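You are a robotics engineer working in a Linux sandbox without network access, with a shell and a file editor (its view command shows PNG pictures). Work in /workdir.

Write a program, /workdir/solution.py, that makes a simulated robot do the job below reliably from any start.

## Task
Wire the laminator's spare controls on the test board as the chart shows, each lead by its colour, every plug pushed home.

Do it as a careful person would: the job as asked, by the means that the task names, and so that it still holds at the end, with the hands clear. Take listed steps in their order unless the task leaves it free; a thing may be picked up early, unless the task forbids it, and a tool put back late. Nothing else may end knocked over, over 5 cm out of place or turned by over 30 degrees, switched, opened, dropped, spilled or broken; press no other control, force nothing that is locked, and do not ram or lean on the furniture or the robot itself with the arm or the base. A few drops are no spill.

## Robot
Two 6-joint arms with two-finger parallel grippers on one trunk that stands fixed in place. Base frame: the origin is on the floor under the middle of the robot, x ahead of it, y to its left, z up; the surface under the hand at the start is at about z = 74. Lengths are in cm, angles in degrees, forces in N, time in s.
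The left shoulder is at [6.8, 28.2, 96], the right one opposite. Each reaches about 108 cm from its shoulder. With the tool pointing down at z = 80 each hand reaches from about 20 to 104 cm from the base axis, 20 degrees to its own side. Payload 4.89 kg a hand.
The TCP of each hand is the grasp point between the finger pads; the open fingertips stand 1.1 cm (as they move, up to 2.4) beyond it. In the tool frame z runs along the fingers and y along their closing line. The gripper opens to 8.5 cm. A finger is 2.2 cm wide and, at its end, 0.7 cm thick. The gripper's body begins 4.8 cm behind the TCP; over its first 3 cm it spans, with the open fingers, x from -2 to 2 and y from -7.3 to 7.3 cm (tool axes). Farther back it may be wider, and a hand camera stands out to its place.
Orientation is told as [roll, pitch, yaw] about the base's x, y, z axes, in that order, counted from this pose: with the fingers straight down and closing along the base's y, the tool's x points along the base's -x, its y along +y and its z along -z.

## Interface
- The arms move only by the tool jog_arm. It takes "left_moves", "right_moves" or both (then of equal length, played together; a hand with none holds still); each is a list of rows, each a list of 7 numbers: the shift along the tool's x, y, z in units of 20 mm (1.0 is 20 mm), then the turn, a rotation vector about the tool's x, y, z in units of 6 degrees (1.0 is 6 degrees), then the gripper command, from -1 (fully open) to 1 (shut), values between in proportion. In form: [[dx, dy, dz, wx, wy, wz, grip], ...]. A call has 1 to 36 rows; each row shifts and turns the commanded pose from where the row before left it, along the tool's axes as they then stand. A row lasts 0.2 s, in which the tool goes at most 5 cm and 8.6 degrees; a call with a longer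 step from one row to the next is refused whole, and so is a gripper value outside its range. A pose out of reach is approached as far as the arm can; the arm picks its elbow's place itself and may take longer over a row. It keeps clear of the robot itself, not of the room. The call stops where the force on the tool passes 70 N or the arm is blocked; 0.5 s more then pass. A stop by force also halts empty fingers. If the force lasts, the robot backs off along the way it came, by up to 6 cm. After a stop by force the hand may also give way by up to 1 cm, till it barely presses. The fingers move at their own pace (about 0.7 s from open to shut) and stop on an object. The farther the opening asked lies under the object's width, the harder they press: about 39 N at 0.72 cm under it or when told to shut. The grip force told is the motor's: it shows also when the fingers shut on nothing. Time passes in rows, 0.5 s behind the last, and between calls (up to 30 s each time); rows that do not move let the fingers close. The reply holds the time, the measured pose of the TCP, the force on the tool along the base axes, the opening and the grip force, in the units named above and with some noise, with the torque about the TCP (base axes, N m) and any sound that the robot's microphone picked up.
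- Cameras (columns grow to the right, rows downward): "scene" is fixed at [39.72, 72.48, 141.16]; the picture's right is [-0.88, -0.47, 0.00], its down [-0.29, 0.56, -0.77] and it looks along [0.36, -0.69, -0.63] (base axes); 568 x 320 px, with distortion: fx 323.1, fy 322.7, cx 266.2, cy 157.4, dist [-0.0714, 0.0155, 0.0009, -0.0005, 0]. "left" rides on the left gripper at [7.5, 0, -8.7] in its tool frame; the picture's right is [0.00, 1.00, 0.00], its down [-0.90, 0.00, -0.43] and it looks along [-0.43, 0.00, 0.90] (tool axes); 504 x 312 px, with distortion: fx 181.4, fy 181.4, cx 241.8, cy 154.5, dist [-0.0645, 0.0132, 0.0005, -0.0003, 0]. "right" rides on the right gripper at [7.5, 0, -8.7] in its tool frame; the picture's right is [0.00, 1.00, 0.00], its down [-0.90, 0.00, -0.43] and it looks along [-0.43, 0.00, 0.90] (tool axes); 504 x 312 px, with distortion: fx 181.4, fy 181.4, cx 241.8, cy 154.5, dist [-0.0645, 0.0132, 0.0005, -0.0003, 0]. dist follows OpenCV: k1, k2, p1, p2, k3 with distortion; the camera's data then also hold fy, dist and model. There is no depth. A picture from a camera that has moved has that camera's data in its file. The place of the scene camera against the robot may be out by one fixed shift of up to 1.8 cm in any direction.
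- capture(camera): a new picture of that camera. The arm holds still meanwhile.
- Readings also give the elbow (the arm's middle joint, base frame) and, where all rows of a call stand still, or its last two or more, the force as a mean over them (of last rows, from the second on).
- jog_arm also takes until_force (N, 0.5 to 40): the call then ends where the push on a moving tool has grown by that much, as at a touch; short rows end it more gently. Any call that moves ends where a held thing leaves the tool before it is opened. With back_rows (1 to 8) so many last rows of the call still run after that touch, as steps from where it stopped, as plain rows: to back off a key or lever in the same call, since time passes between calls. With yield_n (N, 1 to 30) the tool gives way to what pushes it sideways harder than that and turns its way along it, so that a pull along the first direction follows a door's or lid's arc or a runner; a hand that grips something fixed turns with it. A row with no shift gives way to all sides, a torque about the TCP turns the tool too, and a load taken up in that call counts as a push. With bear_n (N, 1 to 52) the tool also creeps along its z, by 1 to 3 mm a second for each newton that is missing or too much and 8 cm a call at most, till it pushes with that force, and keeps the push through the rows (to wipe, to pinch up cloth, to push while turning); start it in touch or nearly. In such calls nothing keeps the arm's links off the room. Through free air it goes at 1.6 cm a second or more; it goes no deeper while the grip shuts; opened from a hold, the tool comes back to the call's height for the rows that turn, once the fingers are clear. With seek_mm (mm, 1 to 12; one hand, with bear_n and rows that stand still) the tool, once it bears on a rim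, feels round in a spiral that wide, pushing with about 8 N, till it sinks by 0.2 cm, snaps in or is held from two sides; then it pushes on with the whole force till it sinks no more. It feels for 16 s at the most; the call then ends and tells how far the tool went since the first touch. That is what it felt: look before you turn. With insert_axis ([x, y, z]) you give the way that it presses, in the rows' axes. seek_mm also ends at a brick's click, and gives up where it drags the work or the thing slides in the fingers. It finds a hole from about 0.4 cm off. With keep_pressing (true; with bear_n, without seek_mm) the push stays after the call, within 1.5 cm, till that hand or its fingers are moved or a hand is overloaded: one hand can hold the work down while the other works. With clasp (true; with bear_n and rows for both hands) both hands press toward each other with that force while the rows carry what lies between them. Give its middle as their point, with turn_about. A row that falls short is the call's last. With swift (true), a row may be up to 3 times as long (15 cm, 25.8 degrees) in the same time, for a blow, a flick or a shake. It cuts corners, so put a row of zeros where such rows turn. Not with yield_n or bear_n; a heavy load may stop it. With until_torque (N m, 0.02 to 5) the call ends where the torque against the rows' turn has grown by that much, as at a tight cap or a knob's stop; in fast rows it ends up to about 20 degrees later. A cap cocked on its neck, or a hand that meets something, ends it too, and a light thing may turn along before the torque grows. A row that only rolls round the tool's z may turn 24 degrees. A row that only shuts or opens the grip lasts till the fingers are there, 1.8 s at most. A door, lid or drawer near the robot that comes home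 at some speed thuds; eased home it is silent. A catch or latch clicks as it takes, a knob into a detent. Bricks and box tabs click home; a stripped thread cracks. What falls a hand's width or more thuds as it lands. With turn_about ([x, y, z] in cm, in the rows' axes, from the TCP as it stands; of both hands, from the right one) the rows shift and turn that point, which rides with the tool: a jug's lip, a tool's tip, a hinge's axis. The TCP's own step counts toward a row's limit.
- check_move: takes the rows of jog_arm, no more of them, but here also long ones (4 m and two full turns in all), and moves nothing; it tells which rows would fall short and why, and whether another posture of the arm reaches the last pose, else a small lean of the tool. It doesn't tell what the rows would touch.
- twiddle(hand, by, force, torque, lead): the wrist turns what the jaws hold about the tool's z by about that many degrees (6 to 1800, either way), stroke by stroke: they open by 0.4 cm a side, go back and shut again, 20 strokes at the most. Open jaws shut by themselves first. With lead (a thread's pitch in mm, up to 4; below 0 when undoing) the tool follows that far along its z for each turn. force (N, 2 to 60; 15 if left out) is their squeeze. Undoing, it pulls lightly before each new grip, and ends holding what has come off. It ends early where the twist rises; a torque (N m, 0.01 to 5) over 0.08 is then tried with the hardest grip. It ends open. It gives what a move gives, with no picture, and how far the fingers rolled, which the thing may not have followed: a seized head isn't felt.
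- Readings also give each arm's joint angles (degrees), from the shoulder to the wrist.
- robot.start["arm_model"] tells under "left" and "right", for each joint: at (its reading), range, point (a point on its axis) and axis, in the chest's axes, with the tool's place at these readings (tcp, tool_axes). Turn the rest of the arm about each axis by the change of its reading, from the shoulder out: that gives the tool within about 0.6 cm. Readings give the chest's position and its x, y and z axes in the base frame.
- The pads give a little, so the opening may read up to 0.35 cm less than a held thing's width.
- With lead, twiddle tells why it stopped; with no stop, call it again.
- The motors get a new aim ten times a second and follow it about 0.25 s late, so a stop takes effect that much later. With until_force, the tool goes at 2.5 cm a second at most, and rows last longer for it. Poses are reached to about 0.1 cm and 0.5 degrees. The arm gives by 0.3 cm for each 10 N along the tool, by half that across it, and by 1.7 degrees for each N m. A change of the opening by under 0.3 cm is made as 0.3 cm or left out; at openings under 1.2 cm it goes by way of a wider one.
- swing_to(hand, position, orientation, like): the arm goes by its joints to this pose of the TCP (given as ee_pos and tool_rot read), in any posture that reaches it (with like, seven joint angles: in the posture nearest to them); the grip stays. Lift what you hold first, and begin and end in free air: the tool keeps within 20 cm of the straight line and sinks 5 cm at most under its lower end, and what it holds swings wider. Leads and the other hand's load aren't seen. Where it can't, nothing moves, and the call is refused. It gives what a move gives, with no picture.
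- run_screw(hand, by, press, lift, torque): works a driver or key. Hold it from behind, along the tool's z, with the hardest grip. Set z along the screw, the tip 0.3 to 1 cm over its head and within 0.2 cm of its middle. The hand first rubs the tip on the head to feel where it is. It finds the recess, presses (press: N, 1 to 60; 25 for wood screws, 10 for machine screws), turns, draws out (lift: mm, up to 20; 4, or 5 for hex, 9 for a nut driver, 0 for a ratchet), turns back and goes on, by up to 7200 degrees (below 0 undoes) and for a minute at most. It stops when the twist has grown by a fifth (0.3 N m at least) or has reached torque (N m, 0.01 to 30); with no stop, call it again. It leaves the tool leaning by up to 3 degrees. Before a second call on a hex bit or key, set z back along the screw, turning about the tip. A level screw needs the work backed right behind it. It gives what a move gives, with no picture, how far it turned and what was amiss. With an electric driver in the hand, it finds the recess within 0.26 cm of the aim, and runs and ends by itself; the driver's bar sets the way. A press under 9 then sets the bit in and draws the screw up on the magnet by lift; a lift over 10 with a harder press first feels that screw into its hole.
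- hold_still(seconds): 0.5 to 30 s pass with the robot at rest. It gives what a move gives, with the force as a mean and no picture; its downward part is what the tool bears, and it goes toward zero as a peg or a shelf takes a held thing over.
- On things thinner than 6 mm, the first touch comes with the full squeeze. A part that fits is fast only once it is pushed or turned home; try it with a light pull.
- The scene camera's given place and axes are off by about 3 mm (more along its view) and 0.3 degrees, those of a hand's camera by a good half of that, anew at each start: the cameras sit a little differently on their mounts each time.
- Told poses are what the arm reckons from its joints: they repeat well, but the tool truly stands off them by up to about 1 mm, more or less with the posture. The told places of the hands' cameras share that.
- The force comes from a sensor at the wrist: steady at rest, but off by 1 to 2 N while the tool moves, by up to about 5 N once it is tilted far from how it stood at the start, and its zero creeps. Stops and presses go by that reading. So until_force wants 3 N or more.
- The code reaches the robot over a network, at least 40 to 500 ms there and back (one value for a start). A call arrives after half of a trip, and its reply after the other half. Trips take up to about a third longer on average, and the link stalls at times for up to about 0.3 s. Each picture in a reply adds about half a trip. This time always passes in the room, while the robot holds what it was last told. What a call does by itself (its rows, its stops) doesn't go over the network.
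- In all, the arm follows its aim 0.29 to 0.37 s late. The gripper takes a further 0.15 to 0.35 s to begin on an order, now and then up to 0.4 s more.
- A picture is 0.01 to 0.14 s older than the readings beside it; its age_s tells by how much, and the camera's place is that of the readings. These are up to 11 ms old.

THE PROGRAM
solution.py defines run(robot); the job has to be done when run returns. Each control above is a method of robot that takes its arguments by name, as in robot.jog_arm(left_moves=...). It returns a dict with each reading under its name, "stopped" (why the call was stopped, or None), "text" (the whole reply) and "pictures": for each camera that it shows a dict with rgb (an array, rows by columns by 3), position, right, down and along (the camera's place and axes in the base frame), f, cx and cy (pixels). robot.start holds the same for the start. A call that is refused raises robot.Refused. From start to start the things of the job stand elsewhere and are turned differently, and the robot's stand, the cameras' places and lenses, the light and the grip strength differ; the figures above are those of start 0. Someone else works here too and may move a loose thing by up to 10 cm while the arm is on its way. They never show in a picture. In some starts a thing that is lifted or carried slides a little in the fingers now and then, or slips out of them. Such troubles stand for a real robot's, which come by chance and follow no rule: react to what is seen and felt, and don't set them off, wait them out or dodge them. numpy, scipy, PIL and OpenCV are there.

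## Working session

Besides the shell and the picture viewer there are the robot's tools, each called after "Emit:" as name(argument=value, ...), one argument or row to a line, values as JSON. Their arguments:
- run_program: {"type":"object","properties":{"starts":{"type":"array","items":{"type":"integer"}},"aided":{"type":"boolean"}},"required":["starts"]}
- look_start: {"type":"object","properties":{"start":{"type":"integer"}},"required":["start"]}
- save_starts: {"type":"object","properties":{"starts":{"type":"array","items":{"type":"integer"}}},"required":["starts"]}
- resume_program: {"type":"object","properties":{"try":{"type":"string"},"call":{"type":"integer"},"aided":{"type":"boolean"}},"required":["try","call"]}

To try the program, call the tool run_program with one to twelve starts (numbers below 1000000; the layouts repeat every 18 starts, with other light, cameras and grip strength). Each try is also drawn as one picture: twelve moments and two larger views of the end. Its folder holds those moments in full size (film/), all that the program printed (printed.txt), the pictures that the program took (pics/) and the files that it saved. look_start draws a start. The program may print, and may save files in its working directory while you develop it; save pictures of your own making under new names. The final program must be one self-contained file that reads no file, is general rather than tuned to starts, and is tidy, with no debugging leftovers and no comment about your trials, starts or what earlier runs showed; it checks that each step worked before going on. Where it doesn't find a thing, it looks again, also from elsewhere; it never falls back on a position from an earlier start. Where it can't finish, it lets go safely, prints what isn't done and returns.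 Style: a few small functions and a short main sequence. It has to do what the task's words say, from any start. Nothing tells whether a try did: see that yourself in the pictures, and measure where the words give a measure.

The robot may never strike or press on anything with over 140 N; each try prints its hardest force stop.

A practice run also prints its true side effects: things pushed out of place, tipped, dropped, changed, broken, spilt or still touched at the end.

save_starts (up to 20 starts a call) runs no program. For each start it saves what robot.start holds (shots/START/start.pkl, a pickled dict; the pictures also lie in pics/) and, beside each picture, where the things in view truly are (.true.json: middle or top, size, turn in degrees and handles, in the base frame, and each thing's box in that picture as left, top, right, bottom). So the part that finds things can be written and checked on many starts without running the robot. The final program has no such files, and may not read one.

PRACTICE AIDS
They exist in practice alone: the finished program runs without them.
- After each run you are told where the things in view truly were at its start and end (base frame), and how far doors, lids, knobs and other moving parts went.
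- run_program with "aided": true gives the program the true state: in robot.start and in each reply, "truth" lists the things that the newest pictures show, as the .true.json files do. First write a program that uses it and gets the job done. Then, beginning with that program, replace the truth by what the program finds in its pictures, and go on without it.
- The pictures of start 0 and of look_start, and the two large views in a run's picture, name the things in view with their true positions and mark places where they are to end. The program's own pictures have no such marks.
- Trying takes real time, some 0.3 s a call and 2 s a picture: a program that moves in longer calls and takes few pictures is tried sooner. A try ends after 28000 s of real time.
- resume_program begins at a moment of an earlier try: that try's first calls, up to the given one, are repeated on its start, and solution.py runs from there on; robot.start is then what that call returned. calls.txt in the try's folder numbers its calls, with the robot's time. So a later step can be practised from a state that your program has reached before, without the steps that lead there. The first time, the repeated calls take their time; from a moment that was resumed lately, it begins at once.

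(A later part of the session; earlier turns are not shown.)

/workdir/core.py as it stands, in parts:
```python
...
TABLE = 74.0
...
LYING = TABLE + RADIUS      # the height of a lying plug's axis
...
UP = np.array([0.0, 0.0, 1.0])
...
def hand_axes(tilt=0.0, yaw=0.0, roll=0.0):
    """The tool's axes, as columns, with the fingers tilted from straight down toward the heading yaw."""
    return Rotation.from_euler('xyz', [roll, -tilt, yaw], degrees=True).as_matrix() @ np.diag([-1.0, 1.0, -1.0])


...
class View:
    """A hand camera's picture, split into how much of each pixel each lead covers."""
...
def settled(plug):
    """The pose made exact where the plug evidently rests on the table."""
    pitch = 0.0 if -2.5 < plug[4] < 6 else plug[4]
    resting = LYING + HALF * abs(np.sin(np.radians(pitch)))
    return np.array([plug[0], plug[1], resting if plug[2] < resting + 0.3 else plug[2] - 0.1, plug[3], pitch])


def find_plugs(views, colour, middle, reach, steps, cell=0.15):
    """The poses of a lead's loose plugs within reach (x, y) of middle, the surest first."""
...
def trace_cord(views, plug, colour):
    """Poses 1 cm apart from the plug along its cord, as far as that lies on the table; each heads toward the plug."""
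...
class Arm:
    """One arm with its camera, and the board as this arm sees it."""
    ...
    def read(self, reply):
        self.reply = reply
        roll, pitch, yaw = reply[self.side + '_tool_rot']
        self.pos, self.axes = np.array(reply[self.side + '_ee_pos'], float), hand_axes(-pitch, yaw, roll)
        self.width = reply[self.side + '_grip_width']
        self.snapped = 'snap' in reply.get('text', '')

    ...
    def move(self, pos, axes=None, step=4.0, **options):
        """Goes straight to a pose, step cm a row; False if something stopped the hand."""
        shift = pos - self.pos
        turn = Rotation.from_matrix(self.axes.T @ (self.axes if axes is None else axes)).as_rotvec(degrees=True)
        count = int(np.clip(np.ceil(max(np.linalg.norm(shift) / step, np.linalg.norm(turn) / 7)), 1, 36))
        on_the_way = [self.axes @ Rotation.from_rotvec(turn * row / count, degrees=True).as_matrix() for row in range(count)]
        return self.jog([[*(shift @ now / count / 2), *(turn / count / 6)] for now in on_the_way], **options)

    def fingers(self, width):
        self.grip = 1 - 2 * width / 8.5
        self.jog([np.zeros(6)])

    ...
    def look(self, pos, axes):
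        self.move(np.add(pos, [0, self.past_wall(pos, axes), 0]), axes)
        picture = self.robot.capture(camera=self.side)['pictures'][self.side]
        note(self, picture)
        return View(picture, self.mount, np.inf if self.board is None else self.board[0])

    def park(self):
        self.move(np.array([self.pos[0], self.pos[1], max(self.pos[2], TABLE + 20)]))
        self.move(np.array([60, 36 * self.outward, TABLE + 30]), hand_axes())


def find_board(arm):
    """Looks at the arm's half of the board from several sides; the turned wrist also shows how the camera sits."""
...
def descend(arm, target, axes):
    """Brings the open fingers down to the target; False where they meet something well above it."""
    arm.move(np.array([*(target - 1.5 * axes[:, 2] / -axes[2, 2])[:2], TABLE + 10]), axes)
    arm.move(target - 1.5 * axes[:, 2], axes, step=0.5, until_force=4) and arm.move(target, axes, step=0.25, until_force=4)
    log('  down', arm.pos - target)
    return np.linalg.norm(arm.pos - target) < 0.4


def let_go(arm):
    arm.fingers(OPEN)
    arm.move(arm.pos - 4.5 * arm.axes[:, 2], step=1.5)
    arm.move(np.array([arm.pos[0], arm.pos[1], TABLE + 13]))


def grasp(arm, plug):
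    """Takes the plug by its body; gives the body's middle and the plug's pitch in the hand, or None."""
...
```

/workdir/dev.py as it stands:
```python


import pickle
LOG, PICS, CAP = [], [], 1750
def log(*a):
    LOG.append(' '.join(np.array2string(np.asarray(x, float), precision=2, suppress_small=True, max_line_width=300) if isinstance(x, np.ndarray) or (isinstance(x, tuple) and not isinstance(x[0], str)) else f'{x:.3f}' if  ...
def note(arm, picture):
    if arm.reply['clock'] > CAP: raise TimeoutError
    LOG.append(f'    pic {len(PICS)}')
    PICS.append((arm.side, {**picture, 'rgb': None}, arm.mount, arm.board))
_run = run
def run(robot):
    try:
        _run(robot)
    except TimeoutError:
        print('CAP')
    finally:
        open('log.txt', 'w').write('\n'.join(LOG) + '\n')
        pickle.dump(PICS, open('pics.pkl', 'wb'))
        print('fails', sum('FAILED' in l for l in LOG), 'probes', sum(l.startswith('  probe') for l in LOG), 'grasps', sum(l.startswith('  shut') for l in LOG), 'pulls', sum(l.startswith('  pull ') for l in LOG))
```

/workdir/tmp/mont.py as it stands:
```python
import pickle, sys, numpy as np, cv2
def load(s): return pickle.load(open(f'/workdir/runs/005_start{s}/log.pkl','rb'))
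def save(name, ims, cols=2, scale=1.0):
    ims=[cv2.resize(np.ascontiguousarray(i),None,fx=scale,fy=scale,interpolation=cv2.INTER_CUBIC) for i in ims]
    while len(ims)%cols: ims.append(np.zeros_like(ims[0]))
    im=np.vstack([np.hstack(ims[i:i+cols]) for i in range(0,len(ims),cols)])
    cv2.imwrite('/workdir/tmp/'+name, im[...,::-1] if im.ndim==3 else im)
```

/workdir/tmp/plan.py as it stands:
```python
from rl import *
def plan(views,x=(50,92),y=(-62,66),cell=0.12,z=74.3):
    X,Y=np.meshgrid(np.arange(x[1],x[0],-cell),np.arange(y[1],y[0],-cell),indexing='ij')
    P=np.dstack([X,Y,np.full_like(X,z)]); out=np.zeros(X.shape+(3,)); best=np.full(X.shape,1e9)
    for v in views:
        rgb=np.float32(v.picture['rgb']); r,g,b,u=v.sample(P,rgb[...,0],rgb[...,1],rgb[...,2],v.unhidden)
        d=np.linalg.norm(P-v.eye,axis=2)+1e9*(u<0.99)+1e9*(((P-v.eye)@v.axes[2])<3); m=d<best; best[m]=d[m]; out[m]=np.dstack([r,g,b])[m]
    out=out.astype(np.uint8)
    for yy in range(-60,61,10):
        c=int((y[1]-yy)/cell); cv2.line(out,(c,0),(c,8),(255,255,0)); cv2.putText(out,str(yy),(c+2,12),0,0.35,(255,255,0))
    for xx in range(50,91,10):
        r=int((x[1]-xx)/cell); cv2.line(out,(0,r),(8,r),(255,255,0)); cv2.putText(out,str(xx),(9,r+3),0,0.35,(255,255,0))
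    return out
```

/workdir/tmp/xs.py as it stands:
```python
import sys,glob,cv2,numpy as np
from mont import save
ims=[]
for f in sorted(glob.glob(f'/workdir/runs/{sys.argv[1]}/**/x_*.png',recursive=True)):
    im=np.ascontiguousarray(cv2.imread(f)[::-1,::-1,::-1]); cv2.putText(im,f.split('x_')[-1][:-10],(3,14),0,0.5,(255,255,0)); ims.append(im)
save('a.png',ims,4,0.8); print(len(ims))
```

View /workdir/tmp/a.png

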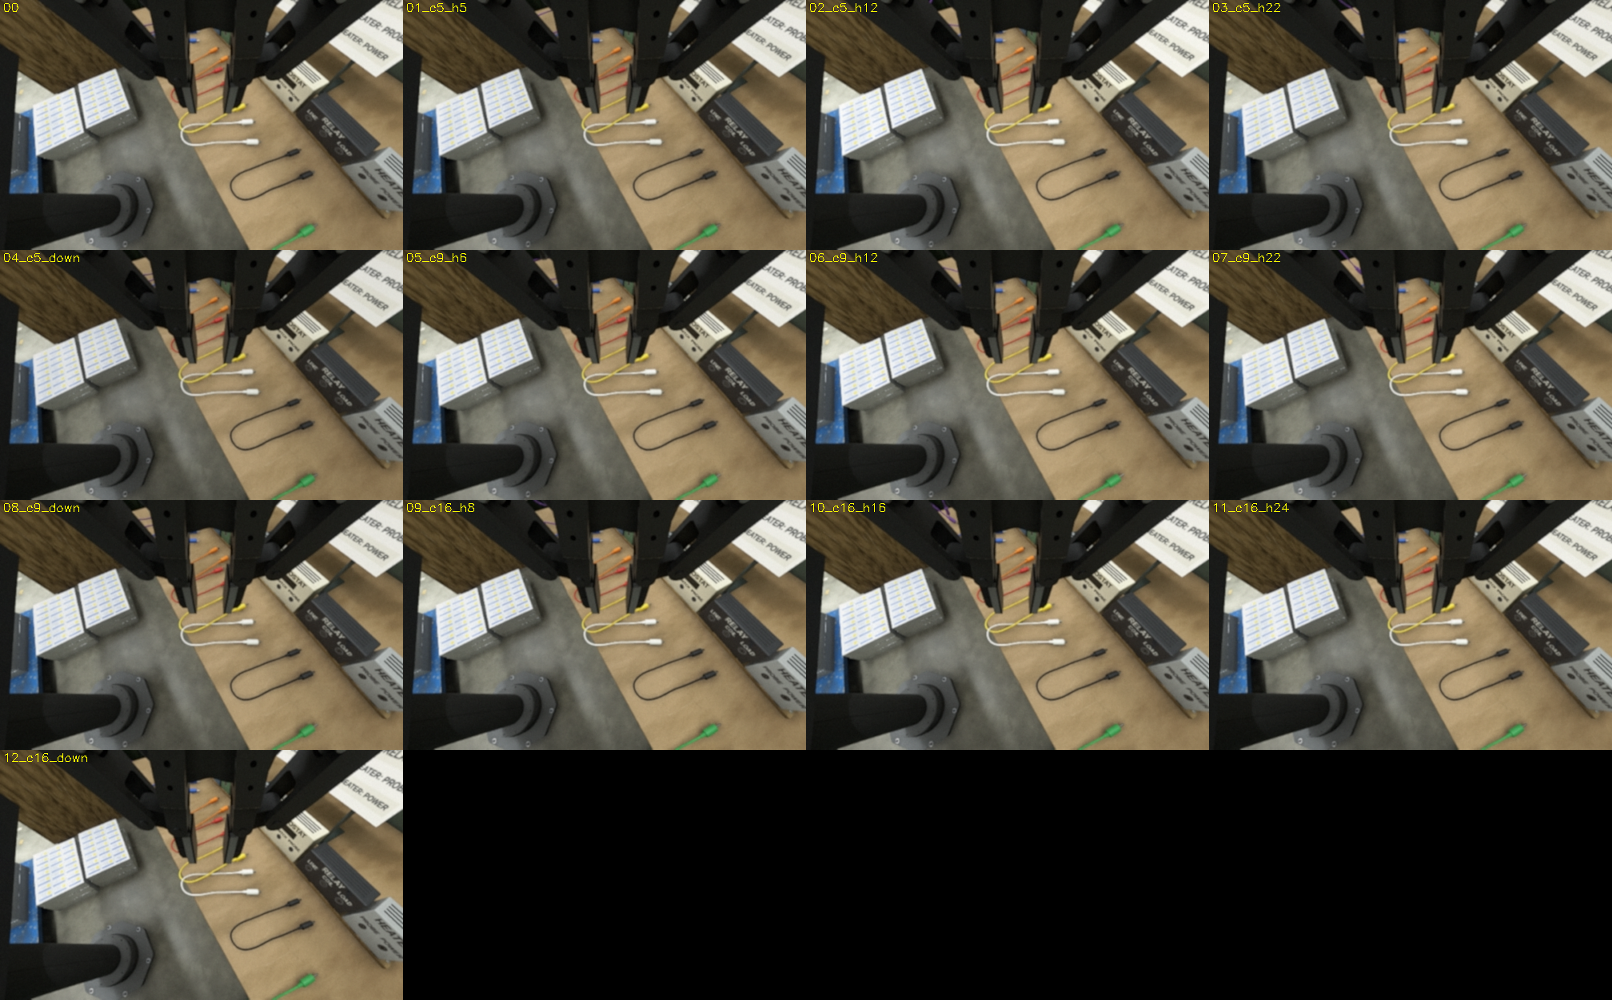

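```bash
cd /workdir && ls runs/011_start0 runs/011_start0/film; sed -n 1,30p runs/011_start0/calls.txt | cut -c1-200
```

```text
runs/011_start0:
calls.txt
film
film.png
log.txt
pics
pics.pkl
printed.txt
solution.py
x_00_right.png
x_01_c5_h5_right.png
x_02_c5_h12_right.png
x_03_c5_h22_right.png
x_04_c5_down_right.png
x_05_c9_h6_right.png
x_06_c9_h12_right.png
x_07_c9_h22_right.png
x_08_c9_down_right.png
x_09_c16_h8_right.png
x_10_c16_h16_right.png
x_11_c16_h24_right.png
x_12_c16_down_right.png

runs/011_start0/film:
00_0s.png
01_14s.png
02_25s.png
03_40s.png
04_51s.png
05_66s.png
06_78s.png
07_96s.png
08_110s.png
09_125s.png
10_143s.png
11_152s.png
1 1.7 s jog_arm
2 3.0 s jog_arm
3 5.0 s jog_arm
4 6.9 s jog_arm
5 9.2 s jog_arm
6 9.4 s capture
7 11.7 s jog_arm
8 11.8 s capture
9 13.7 s jog_arm
10 13.8 s capture
11 16.1 s jog_arm
12 16.2 s capture
13 20.1 s jog_arm
14 21.1 s jog_arm
15 23.6 s jog_arm
16 23.8 s capture
17 25.2 s jog_arm
18 25.4 s capture
19 26.8 s jog_arm
20 27.0 s capture
21 27.8 s capture
22 28.9 s jog_arm
23 29.0 s capture
24 31.3 s jog_arm
25 31.4 s capture
26 33.1 s jog_arm
27 33.2 s capture
28 35.7 s jog_arm
29 40.0 s jog_arm
30 42.2 s jog_arm
```

View /workdir/runs/011_start0/film.png

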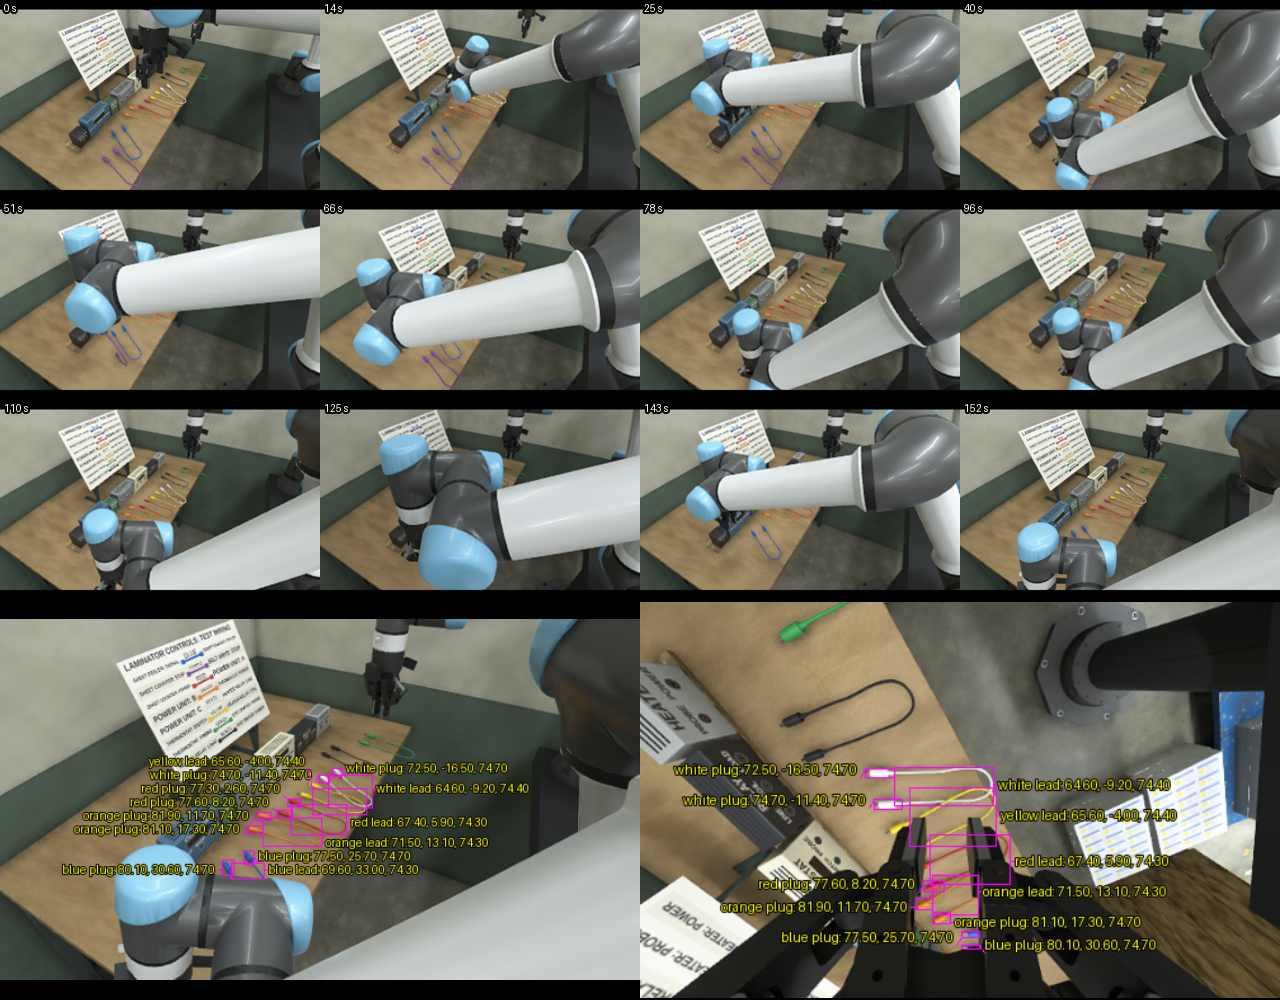

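```bash
cd /workdir && cat > tmp/exp1.py <<'EOF'

def snap(robot, name):
    from PIL import Image
    Image.fromarray(np.rot90(np.uint8(robot.capture(camera='left')['pictures']['left']['rgb']), -1)[::-1, ::-1]).save(f'x_{name}_right.png')

def job(robot):
    V, L = Arm(robot, 'left'), Arm(robot, 'right')
    L.park(); V.park()
    find_board(L)
    L.park()
    V.move(np.array([70, 20, 100.]), hand_axes(0, 0, -35))
    V.move(np.array([73, -2, 88.]), hand_axes(0, 0, -75))
    log('viewer', V.pos, V.axes[:, 2])
    def find():
        views = [L.look([L.board[0] - x, y, TABLE + 17.5], hand_axes()) for x, y in ((11, -40), (6, -34), (11, -28))]
        plugs = find_plugs(views, 'green', (72, -35), (16, 20), 80)[:2]
        plugs.sort(key=lambda p: p[1])
        log('plugs', np.array(plugs))
        return views, plugs
    k = 0
    for index, hs in ((5, (5, 12, 22)), (9, (6, 12, 22))):
        views, plugs = find()
        cord = trace_cord(views, plugs[-1], 'green')
        pinch = cord[min(index, len(cord) - 2)]
        target = np.array([pinch[0], pinch[1], TABLE + 2.5])
        descend(L, target, hand_axes(0, pinch[3]))
        L.fingers(0.1)
        log('w', L.width)
        for h in hs:
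            L.move(target + h * UP, step=1)
            snap(robot, f'{k:02d}_c{index}_h{h}'); k += 1
        L.move(target + 0.5 * UP, step=1, until_force=5)
        let_go(L)
        snap(robot, f'{k:02d}_c{index}_down'); k += 1
    views, plugs = find()
    plug = plugs[-1]
    grasp(L, settled(plug))
    p0, a0 = L.pos.copy(), L.axes.copy()
    for h in (8, 16, 24, 32, 40):
        L.move(p0 + h * UP, step=1)
        snap(robot, f'{k:02d}_p_h{h}'); k += 1
    for t in (25, 50):
        L.move(p0 + 24 * UP, a0 @ Rotation.from_euler('y', t, degrees=True).as_matrix(), step=1)
        snap(robot, f'{k:02d}_p_t{t}'); k += 1
    L.move(p0 + 16 * UP, a0, step=1)
    snap(robot, f'{k:02d}_p_16'); k += 1
    L.move(p0 + 0.3 * UP, a0, step=1, until_force=5)
    let_go(L)
    snap(robot, f'{k:02d}_p_down'); k += 1
    find()
_run = job
EOF
cat core.py dev.py tmp/exp1.py > solution.py
```

```text
(no output)
```

Emit:
run_program(
  starts=[0],
)

```text
start 0: the program ran to its end; ended at 155 s after 97 calls; force stops 0; side effects: none; picture: runs/012_start0/film.png
truly, at the start (base frame, cm): blue lead middle [69.6, 33.0, 74.3]; blue plug middle [80.1, 30.6, 74.7], turned -118.0 degrees; blue plug middle [77.5, 25.7, 74.7], turned -118.0 degrees; purple lead middle [64.0, 43.4, 74.3]; purple plug middle [74.6, 43.5, 74.7], turned -104.0 degrees; purple plug middle [73.2, 38.0, 74.7], turned -104.0 degrees; red lead middle [67.4, 5.9, 74.3]; red plug middle [77.6, 8.2, 74.7], turned -93.0 degrees; red plug middle [77.3, 2.6, 74.7], turned -93.0 degrees; orange lead middle [71.5, 13.1, 74.3]; orange plug middle [81.1, 17.3, 74.7], turned -82.0 degrees; orange plug middle [81.9, 11.7, 74.7], turned -82.0 degrees; white lead middle [64.6, -9.2, 74.4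]; white plug middle [74.7, -11.4, 74.7], turned -116.0 degrees; white plug middle [72.5, -16.5, 74.7], turned -120.0 degrees; yellow lead middle [65.6, -4.0, 74.4]
truly, at the end (base frame, cm): blue lead middle [69.6, 33.0, 74.3]; blue plug middle [80.1, 30.6, 74.7], turned -118.0 degrees; purple lead middle [64.0, 43.4, 74.3]; purple plug middle [74.6, 43.5, 74.7], turned -104.0 degrees; purple plug middle [73.2, 38.0, 74.7], turned -104.0 degrees; red lead middle [67.4, 5.9, 74.3]; red plug middle [77.6, 8.2, 74.7], turned -93.0 degrees; red plug middle [77.3, 2.6, 74.7], turned -93.0 degrees; orange lead middle [71.5, 13.1, 74.3]; orange plug middle [81.1, 17.3, 74.7], turned -82.0 degrees; orange plug middle [81.9, 11.7, 74.7], turned -82.0 degrees; white lead middle [64.6, -9.2, 74.4]; white plug middle [74.7, -11.4, 74.7], turned -116.0 degrees; white plug middle [72.5, -16.5, 74.7], turned -120.0 degrees; yellow lead middle [65.6, -4.0, 74.4]; yellow plug middle [76.0, -1.3, 74.7], turned -89.0 degrees
fails 1 probes 0 grasps 0 pulls 0
```

```bash
cd /workdir && grep -v -E 'pic|cand' runs/012_start0/log.txt | head -60; cd tmp; sed -i 's/save(.a.png.,ims,4,0.8)/save("a.png",ims,6,0.9)/' xs.py; python xs.py 012_start0
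```

```text
board [87.01  1.04  0.02  0.13  0.06 -0.03  0.18  0.    0.11] 24 0.021
viewer [72.98 -2.02 88.1 ] [-0.   -0.97 -0.26]
plugs [[ 70.65 -42.91  74.65  -7.14  -2.61]
 [ 71.17 -37.31  74.72  -5.65  -0.17]]
  down [ 0.01  0.03 -0.03]
w 0.330
plugs [[ 70.59 -41.46  74.72  -8.05  -0.42]
 [ 71.18 -37.3   74.72  -5.72  -0.81]]
  down [ 0.03  0.01 -0.07]
w 0.330
plugs [[ 70.59 -39.66  74.76   0.13  -0.32]
 [ 70.69 -37.82  74.72 -18.28   0.03]]
    stop stopped in row 4 (right hand): the force on the tool changed by as much as was asked; the commanded pose now lies on the row's line, as far along as the tool got [ 69.77 -37.48  77.56] 2.330
  down [-0.18  0.1   0.85]
  FAILED grasp
plugs [[ 70.65 -39.72  74.75   0.05  -1.3 ]
 [ 70.68 -37.82  74.72 -18.27  -0.75]]
17
```

View /workdir/tmp/a.png

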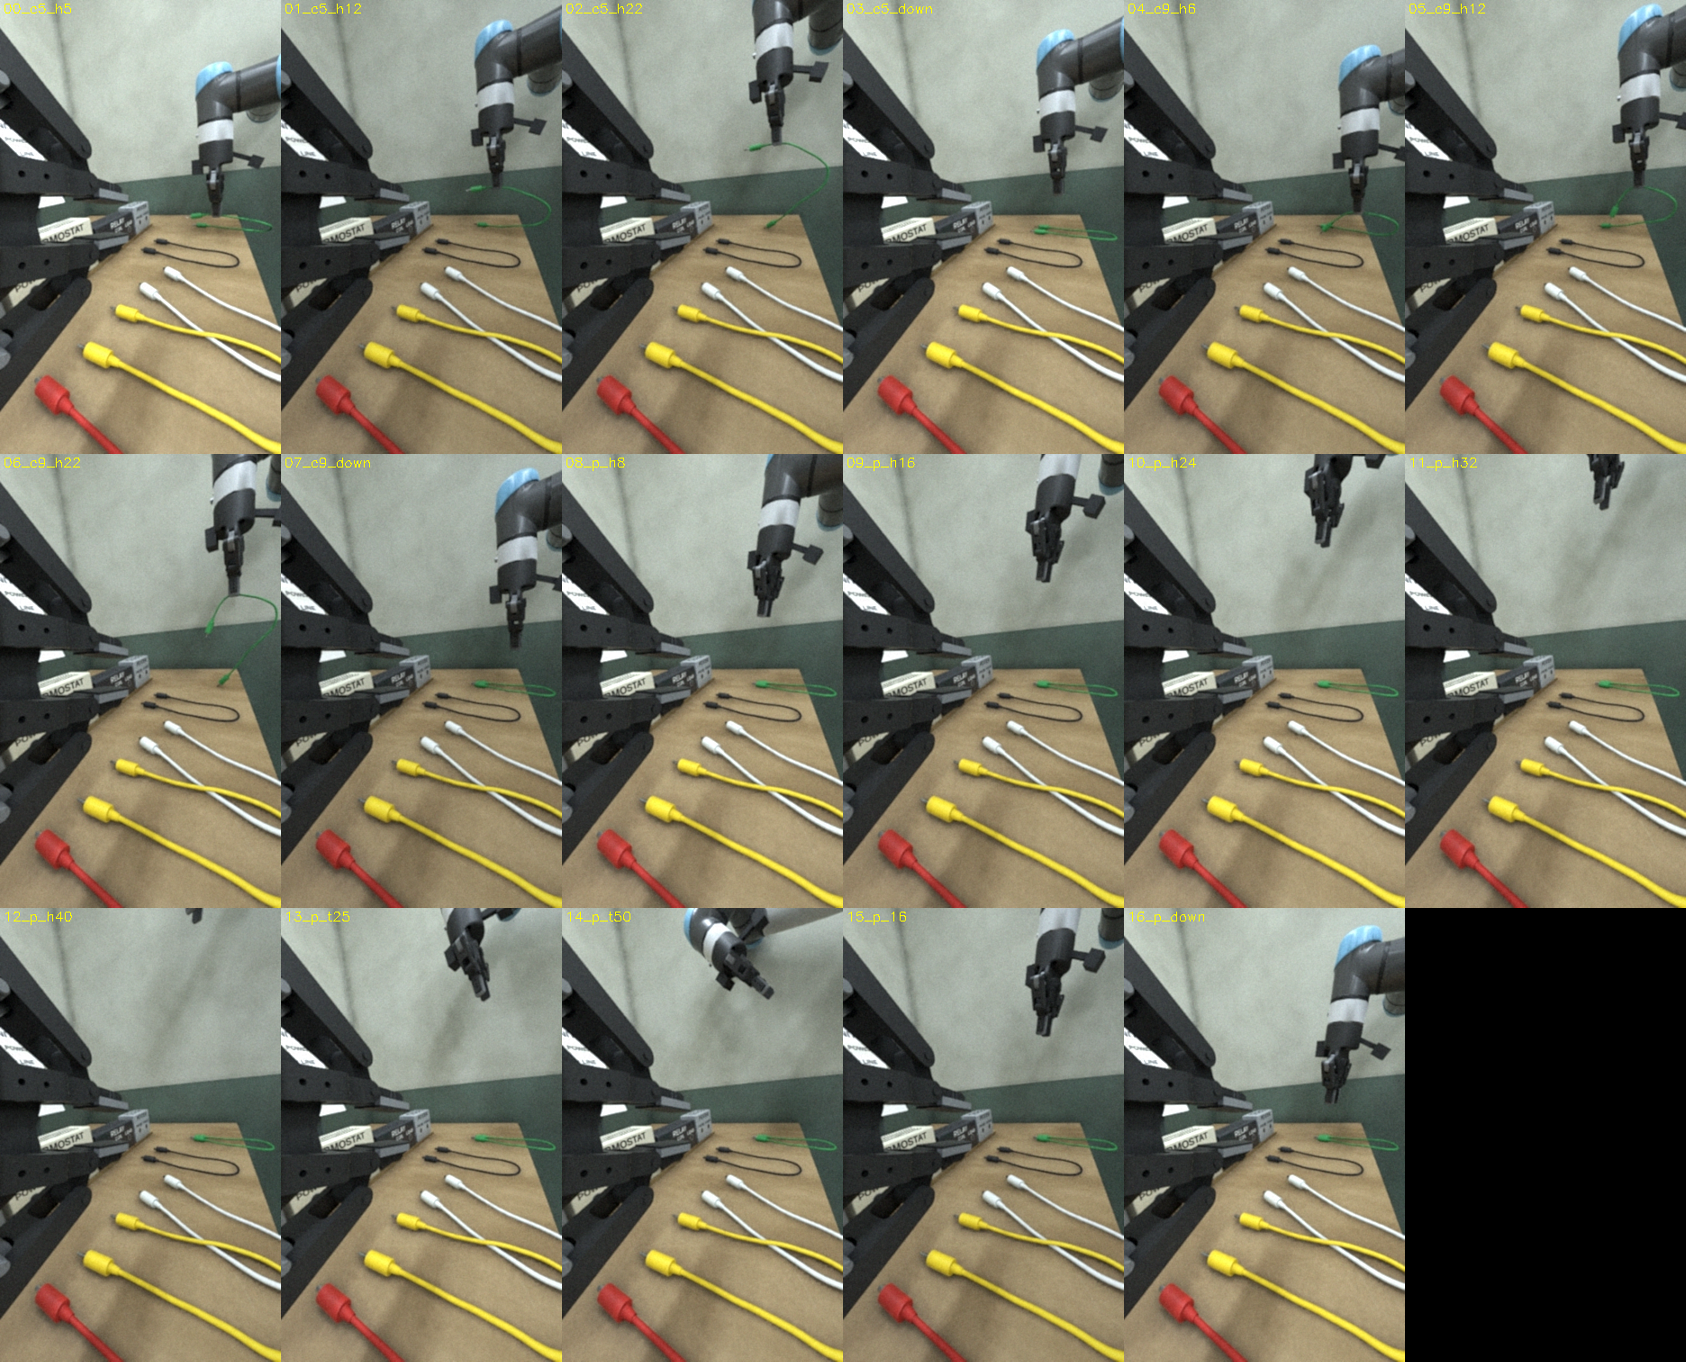

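```bash
cd /workdir && ls shots | tr '\n' ' ' && ls shots/0 shots/0/pics && python - <<'EOF'
import json,glob
f=glob.glob('/workdir/shots/0/pics/*true.json')
for g in f:
    d=json.load(open(g)); print(g, len(d)); print(str(d)[:700])
EOF
```

```text
0 1 10 11 12 13 14 15 16 17 2 3 4 5 6 7 8 9 shots/0:
pics
start.pkl

shots/0/pics:
000_left.json
000_left.png
000_left.true.json
000_right.json
000_right.png
000_right.true.json
000_scene.json
000_scene.png
000_scene.true.json
/workdir/shots/0/pics/000_scene.true.json 2
{'time_s': 0.0, 'things': [{'name': 'blue lead', 'centre': [69.6, 33.0, 74.3], 'corners': [[75.4, 26.8, 74.7], [78.0, 31.7, 74.7], [65.1, 37.7, 74.2], [63.2, 34.1, 74.2]], 'top_z': 74.7, 'box': [205, 216, 251, 267]}, {'name': 'blue plug', 'centre': [80.1, 30.6, 74.7], 'size': [1.4, 1.4, 5.1], 'yaw': -118.0, 'tilt': 90, 'foot_top_z': [74.0, 75.4], 'box': [197, 213, 207, 227]}, {'name': 'blue plug', 'centre': [77.5, 25.7, 74.7], 'size': [1.4, 1.4, 5.1], 'yaw': -118.0, 'tilt': 90, 'foot_top_z': [74.0, 75.4], 'box': [216, 205, 225, 217]}, {'name': 'purple lead', 'centre': [64.0, 43.4, 74.3], 'corners': [[71.0, 38.6, 74.7], [72.4, 44.0, 74.7], [58.6, 46.6, 74.2], [57.8, 43.1, 74.2]], 'top_z': 74.
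/workdir/shots/0/pics/000_right.true.json 2
{'time_s': 0.0, 'things': [{'name': 'blue lead', 'centre': [69.6, 33.0, 74.3], 'corners': [[75.4, 26.8, 74.7], [78.0, 31.7, 74.7], [65.1, 37.7, 74.2], [63.2, 34.1, 74.2]], 'top_z': 74.7, 'box': [399, 121, 453, 175]}, {'name': 'blue plug', 'centre': [80.1, 30.6, 74.7], 'size': [1.4, 1.4, 5.1], 'yaw': -118.0, 'tilt': 90, 'foot_top_z': [74.0, 75.4], 'box': [399, 174, 413, 188]}, {'name': 'blue plug', 'centre': [77.5, 25.7, 74.7], 'size': [1.4, 1.4, 5.1], 'yaw': -118.0, 'tilt': 90, 'foot_top_z': [74.0, 75.4], 'box': [386, 165, 400, 180]}, {'name': 'purple lead', 'centre': [64.0, 43.4, 74.3], 'corners': [[71.0, 38.6, 74.7], [72.4, 44.0, 74.7], [58.6, 46.6, 74.2], [57.8, 43.1, 74.2]], 'top_z': 74.
/workdir/shots/0/pics/000_left.true.json 2
{'time_s': 0.0, 'things': [{'name': 'blue lead', 'centre': [69.6, 33.0, 74.3], 'corners': [[75.4, 26.8, 74.7], [78.0, 31.7, 74.7], [65.1, 37.7, 74.2], [63.2, 34.1, 74.2]], 'top_z': 74.7, 'box': [225, 115, 266, 166]}, {'name': 'blue plug', 'centre': [80.1, 30.6, 74.7], 'size': [1.4, 1.4, 5.1], 'yaw': -118.0, 'tilt': 90, 'foot_top_z': [74.0, 75.4], 'box': [235, 165, 244, 179]}, {'name': 'blue plug', 'centre': [77.5, 25.7, 74.7], 'size': [1.4, 1.4, 5.1], 'yaw': -118.0, 'tilt': 90, 'foot_top_z': [74.0, 75.4], 'box': [218, 158, 227, 172]}, {'name': 'purple lead', 'centre': [64.0, 43.4, 74.3], 'corners': [[71.0, 38.6, 74.7], [72.4, 44.0, 74.7], [58.6, 46.6, 74.2], [57.8, 43.1, 74.2]], 'top_z': 74.
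```

```bash
cd /workdir/tmp && cat > lay.py <<'EOF'
from plan import *
ims=[]
for s in range(18):
    d=pickle.load(open(f'/workdir/shots/{s}/start.pkl','rb'))
    V=[View(d['pictures'][c],np.zeros(6),np.inf) for c in ('left','right')]
    im=plan(V,x=(52,86),y=(-50,54),cell=0.17)
    im=np.ascontiguousarray(im); cv2.putText(im,str(s),(14,30),0,0.7,(255,255,255),2); ims.append(im)
save('a.png',ims,3,1.0)
EOF
python lay.py
```

```text
(no output)
```

View /workdir/tmp/a.png

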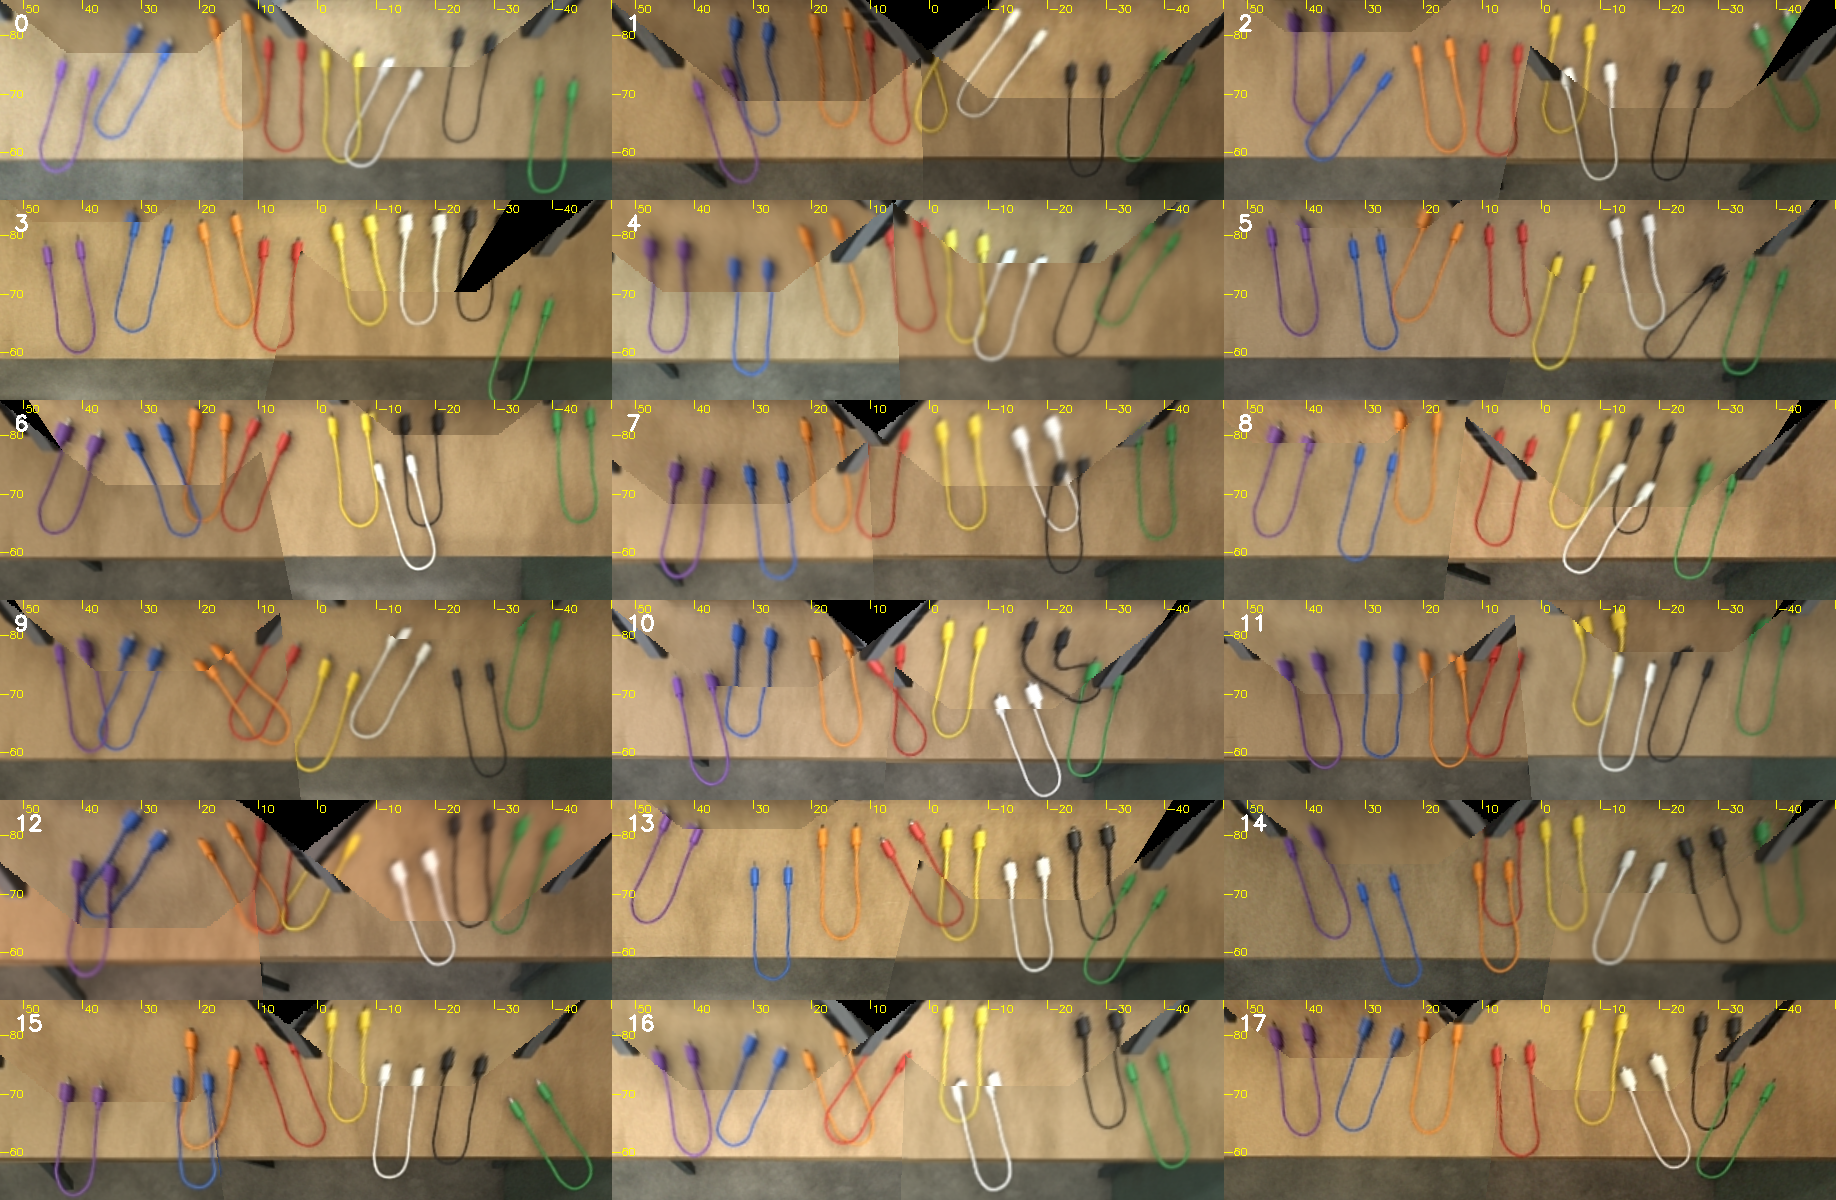

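```bash
cd /workdir && cat > tmp/exp2.py <<'EOF'

def snap(robot, name):
    from PIL import Image
    Image.fromarray(np.rot90(np.uint8(robot.capture(camera='right')['pictures']['right']['rgb']), -1)[120:440]).save(f'x_{name}_right.png')

def job(robot):
    L, V = Arm(robot, 'left'), Arm(robot, 'right')
    L.park(); V.park()
    find_board(L)
    L.park()
    V.move(np.array([72, -10, 100.]), hand_axes(0, 0, 35))
    V.move(np.array([77, 12, 92.]), hand_axes(0, 0, 80))
    log('viewer', V.pos, V.axes[:, 2])
    def find():
        views = [L.look([L.board[0] - x, y, TABLE + 17.5], hand_axes()) for x, y in ((11, 38), (6, 46), (11, 54))]
        plugs = find_plugs(views, 'purple', (72, 46), (16, 20), 80)[:2]
        plugs.sort(key=lambda p: p[1])
        log('plugs', *plugs)
        return views, plugs
    k = 0
    for n, (which, y1, off, back) in enumerate(((1, 54, -5.5, 0), (0, 45, 5.5, 0), (1, 54, -9, 0), (0, 45, 2.5, 0), (1, 53, -5.5, -4), (0, 45, 8, 4))):
        views, plugs = find()
        plug = plugs[which]
        g = grasp(L, settled(plug))
        if not g:
            break
        held, tilt = g
        p0, axes = L.pos.copy(), hand_axes(tilt, 0)
        target = np.array([77, y1, LYING]) - axes @ held
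        if n == 0:
            for h in (16, 24, 30):
                L.move(p0 + h * UP, step=1, until_force=8)
                snap(robot, f'{k:02d}_up{h}'); k += 1
        L.move(np.r_[p0[:2], TABLE + 36], step=1, until_force=8)
        L.move(np.r_[target[:2] + [back, off], TABLE + 36], axes, step=2)
        snap(robot, f'{k:02d}_n{n}_top'); k += 1
        L.look(L.pos, axes)
        L.move(np.r_[target[:2] + [back, off], TABLE + 24], axes, step=1.5)
        snap(robot, f'{k:02d}_n{n}_24'); k += 1
        L.move(np.r_[target[:2], TABLE + 8], axes, step=1)
        L.move(target + 0.3 * UP, step=0.5, until_force=5)
        let_go(L)
        log('aim', 77, y1, y1 + off, back)
    find()
_run = job
EOF
cat core.py dev.py tmp/exp2.py > solution.py
```

```text
(no output)
```

Emit:
run_program(
  starts=[3,7],
)

```text
start 3: the program ran to its end; ended at 324 s after 160 calls; force stops 0; side effects: none; picture: runs/013_start3/film.png
truly, at the start (base frame, cm): blue lead middle [71.1, 30.9, 74.3]; blue plug middle [81.8, 31.4, 74.7], turned -102.0 degrees; blue plug middle [80.6, 25.9, 74.7], turned -102.0 degrees; purple lead middle [67.3, 41.7, 74.3]; purple plug middle [77.0, 46.2, 74.7], turned -81.0 degrees; purple plug middle [77.9, 40.7, 74.7], turned -81.0 degrees; red lead middle [67.7, 7.6, 74.3]; red plug middle [77.9, 9.9, 74.7], turned -94.0 degrees; red plug middle [77.6, 4.3, 74.7], turned -94.0 degrees; orange lead middle [71.6, 14.9, 74.3]; orange plug middle [80.8, 19.9, 74.7], turned -77.0 degrees; orange plug middle [82.1, 14.5, 74.7], turned -77.0 degrees; white lead middle [72.0, -16.8, 74.3]; white plug middle [82.2, -13.9, 74.7], turned -89.0 degrees; white plug middle [82.2, -19.5, 74.7], turned -89.0 degrees; yellow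 lead middle [71.5, -7.6, 74.3]
truly, at the end (base frame, cm): blue lead middle [71.1, 30.9, 74.3]; blue plug middle [81.8, 31.4, 74.7], turned -102.0 degrees; blue plug middle [80.6, 25.9, 74.7], turned -102.0 degrees; purple lead middle [66.9, 48.7, 74.4]; purple plug middle [76.0, 56.8, 74.8], turned -60.0 degrees; purple plug middle [77.3, 44.9, 74.8], turned -87.0 degrees; red lead middle [67.7, 7.6, 74.3]; red plug middle [77.9, 9.9, 74.7], turned -94.0 degrees; red plug middle [77.6, 4.3, 74.7], turned -94.0 degrees; orange lead middle [71.6, 14.9, 74.3]; orange plug middle [80.8, 19.9, 74.7], turned -77.0 degrees; orange plug middle [82.1, 14.5, 74.7], turned -77.0 degrees; white lead middle [72.0, -16.8, 74.3]; white plug middle [82.2, -13.9, 74.7], turned -89.0 degrees; white plug middle [82.2, -19.5, 74.7], turned -89.0 degrees; yellow lead middle [71.5, -7.6, 74.3]
fails 0 probes 0 grasps 6 pulls 0

start 7: the program ran to its end; ended at 329 s after 160 calls; force stops 0; side effects: none; picture: runs/013_start7/film.png
truly, at the start (base frame, cm): blue lead middle [63.0, 26.4, 74.3]; blue plug middle [72.9, 30.5, 74.7], turned -83.0 degrees; blue plug middle [73.6, 24.9, 74.7], turned -83.0 degrees; purple lead middle [62.9, 42.1, 74.3]; purple plug middle [73.6, 43.0, 74.7], turned -101.0 degrees; purple plug middle [72.6, 37.5, 74.7], turned -101.0 degrees; red lead middle [69.4, 9.1, 74.3]; red plug middle [80.0, 10.3, 74.7], turned -98.0 degrees; red plug middle [78.9, 4.8, 74.7], turned -100.0 degrees; orange lead middle [70.8, 17.0, 74.3]; orange plug middle [80.4, 21.0, 74.7], turned -82.0 degrees; orange plug middle [81.3, 15.5, 74.7], turned -83.0 degrees; white lead middle [70.5, -20.9, 74.3]; white plug middle [79.1, -14.6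, 74.7], turned -69.0 degrees; white plug middle [80.9, -19.9, 74.7], turned -69.0 degrees; yellow lead middle [70.7, -5.9, 74.3]
truly, at the end (base frame, cm): blue lead middle [63.0, 26.4, 74.3]; blue plug middle [72.9, 30.5, 74.7], turned -83.0 degrees; blue plug middle [73.6, 24.9, 74.7], turned -83.0 degrees; purple lead middle [66.7, 48.7, 74.4]; purple plug middle [75.8, 56.9, 74.8], turned -59.0 degrees; purple plug middle [77.1, 45.0, 74.8], turned -87.0 degrees; red lead middle [69.4, 9.1, 74.3]; red plug middle [80.0, 10.3, 74.7], turned -98.0 degrees; red plug middle [78.9, 4.8, 74.7], turned -100.0 degrees; orange lead middle [70.8, 17.0, 74.3]; orange plug middle [80.4, 21.0, 74.7], turned -82.0 degrees; orange plug middle [81.3, 15.5, 74.7], turned -83.0 degrees; white lead middle [70.5, -20.9, 74.3]; yellow lead middle [70.7, -5.9, 74.3]; yellow plug middle [80.4, -1.4, 74.7], turned -80.0 degrees; green lead middle [69.4, -38.6, 74.3]
fails 0 probes 0 grasps 6 pulls 0
```

```bash
cd /workdir && for s in 3 7; do grep -v -E 'pic|cand|down|shut' runs/013_start$s/log.txt | cut -c1-150; done; cd tmp; sed -i 's/save("a.png",ims,6,0.9)/save("a.png",ims,8,0.7)/' xs.py; python xs.py 013_start3
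```

```text
board [86.95  1.   -0.07  0.2   0.24  0.21  0.05 -0.04  0.01] 23 0.023
viewer [77.08 11.97 92.01] [ 0.    0.98 -0.18]
plugs [77.7  40.69 74.77  9.47  0.11] [76.8  46.22 74.78  9.5  -0.33]
aim 77 54 48.500 0
plugs [ 72.83  42.72  74.81 -41.12  -1.59] [76.87 54.04 74.96 -7.18 -2.06]
aim 77 45 50.500 0
plugs [77.05 45.02 74.81  6.15 -3.52] [73.58 56.28 74.79 37.29 -4.91]
aim 77 54 45 0
plugs [ 74.94  39.9   74.79 -36.8   -1.8 ] [76.93 54.13 74.89  1.38 -5.28]
aim 77 45 47.500 0
plugs [77.   44.99 74.9   9.59 -4.58] [78.18 50.11 74.88  5.07 -1.31]
aim 77 53 47.500 -4
plugs [ 69.52  38.97  74.86 -53.68  -4.14] [76.85 53.01 74.99 -5.24 -5.31]
aim 77 45 53 4
plugs [77.08 44.96 74.94  2.46 -4.66] [75.8  56.79 74.89 30.64 -3.35]
board [86.95  1.    0.05  0.05 -0.07 -0.11  0.28 -0.13 -0.2 ] 27 0.019
viewer [77.03 12.07 92.02] [-0.    0.98 -0.18]
plugs [ 72.36  37.57  74.81 -11.21  -1.15] [ 73.39  43.05  74.82 -10.21  -0.55]
aim 77 54 48.500 0
plugs [ 71.67  44.3   74.91 -42.57   2.79] [ 77.06  54.27  74.97 -11.34  -4.96]
aim 77 45 50.500 0
plugs [76.96 45.02 74.85  6.18 -2.8 ] [74.19 55.82 74.77 31.42 -1.47]
aim 77 54 45 0
plugs [ 73.6   39.57  74.84 -39.67  -0.59] [76.94 54.01 74.98 -0.02 -4.67]
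aim 77 45 47.500 0
plugs [77.04 44.89 74.97  7.64 -6.03] [76.86 52.58 74.93 17.17 -2.26]
aim 77 53 47.500 -4
plugs [ 70.09  41.14  74.85 -46.2   -3.96] [76.96 53.08 75.02 -8.41 -5.8 ]
aim 77 45 53 4
plugs [76.95 44.98 75.02  2.69 -5.45] [75.59 56.9  74.93 31.45 -3.96]
15
```

View /workdir/tmp/a.png

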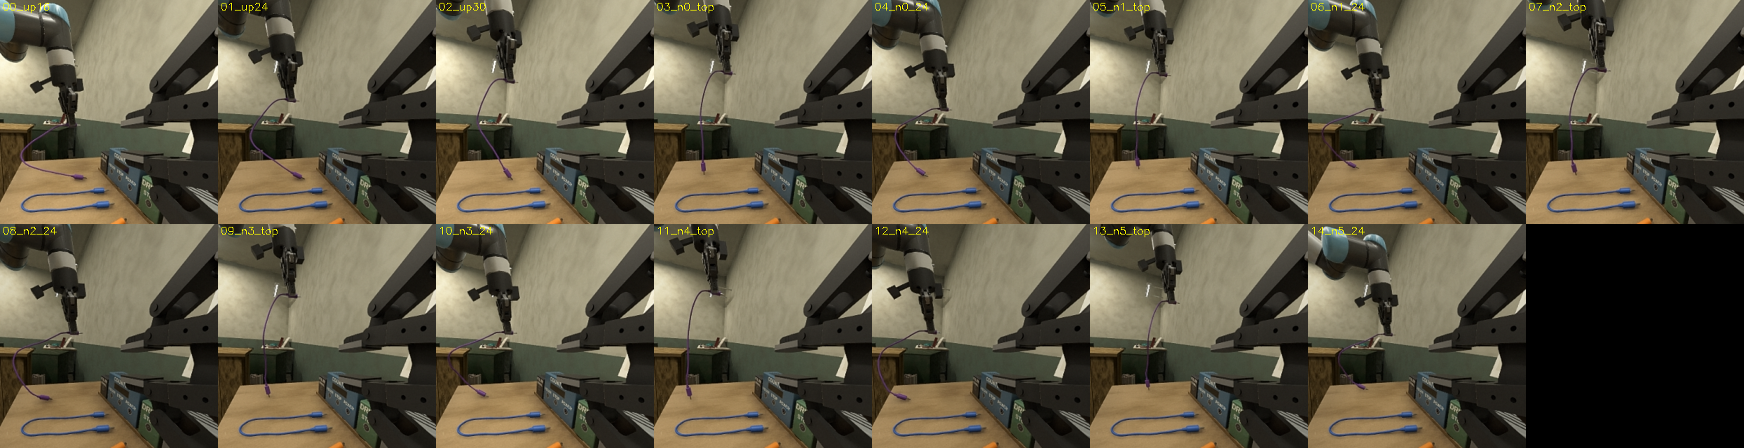

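```bash
cd /workdir && python - <<'EOF'
s=open('tmp/exp2.py').read()
s=s.replace('TABLE + 36','TABLE + 44').replace("((1, 54, -5.5, 0), (0, 45, 5.5, 0), (1, 54, -9, 0), (0, 45, 2.5, 0), (1, 53, -5.5, -4), (0, 45, 8, 4))","((1, 54, 0, 0), (0, 45, 0, 0), (1, 54, -3, 0), (0, 45, 3, 0), (1, 53, 0, 4), (0, 45, 0, 4), (1, 53, -3, 4), (0, 45, 3, 4))")
s=s.replace("""        if n == 0:
            for h in (16, 24, 30):
                L.move(p0 + h * UP, step=1, until_force=8)
                snap(robot, f'{k:02d}_up{h}'); k += 1
""","")
s=s.replace("step=1, until_force=8)\n        L.move(np.r_[target","step=1.3, until_force=8)\n        L.move(np.r_[target")
open('tmp/exp2.py','w').write(s)
EOF
cat core.py dev.py tmp/exp2.py > solution.py
```

```text
(no output)
```

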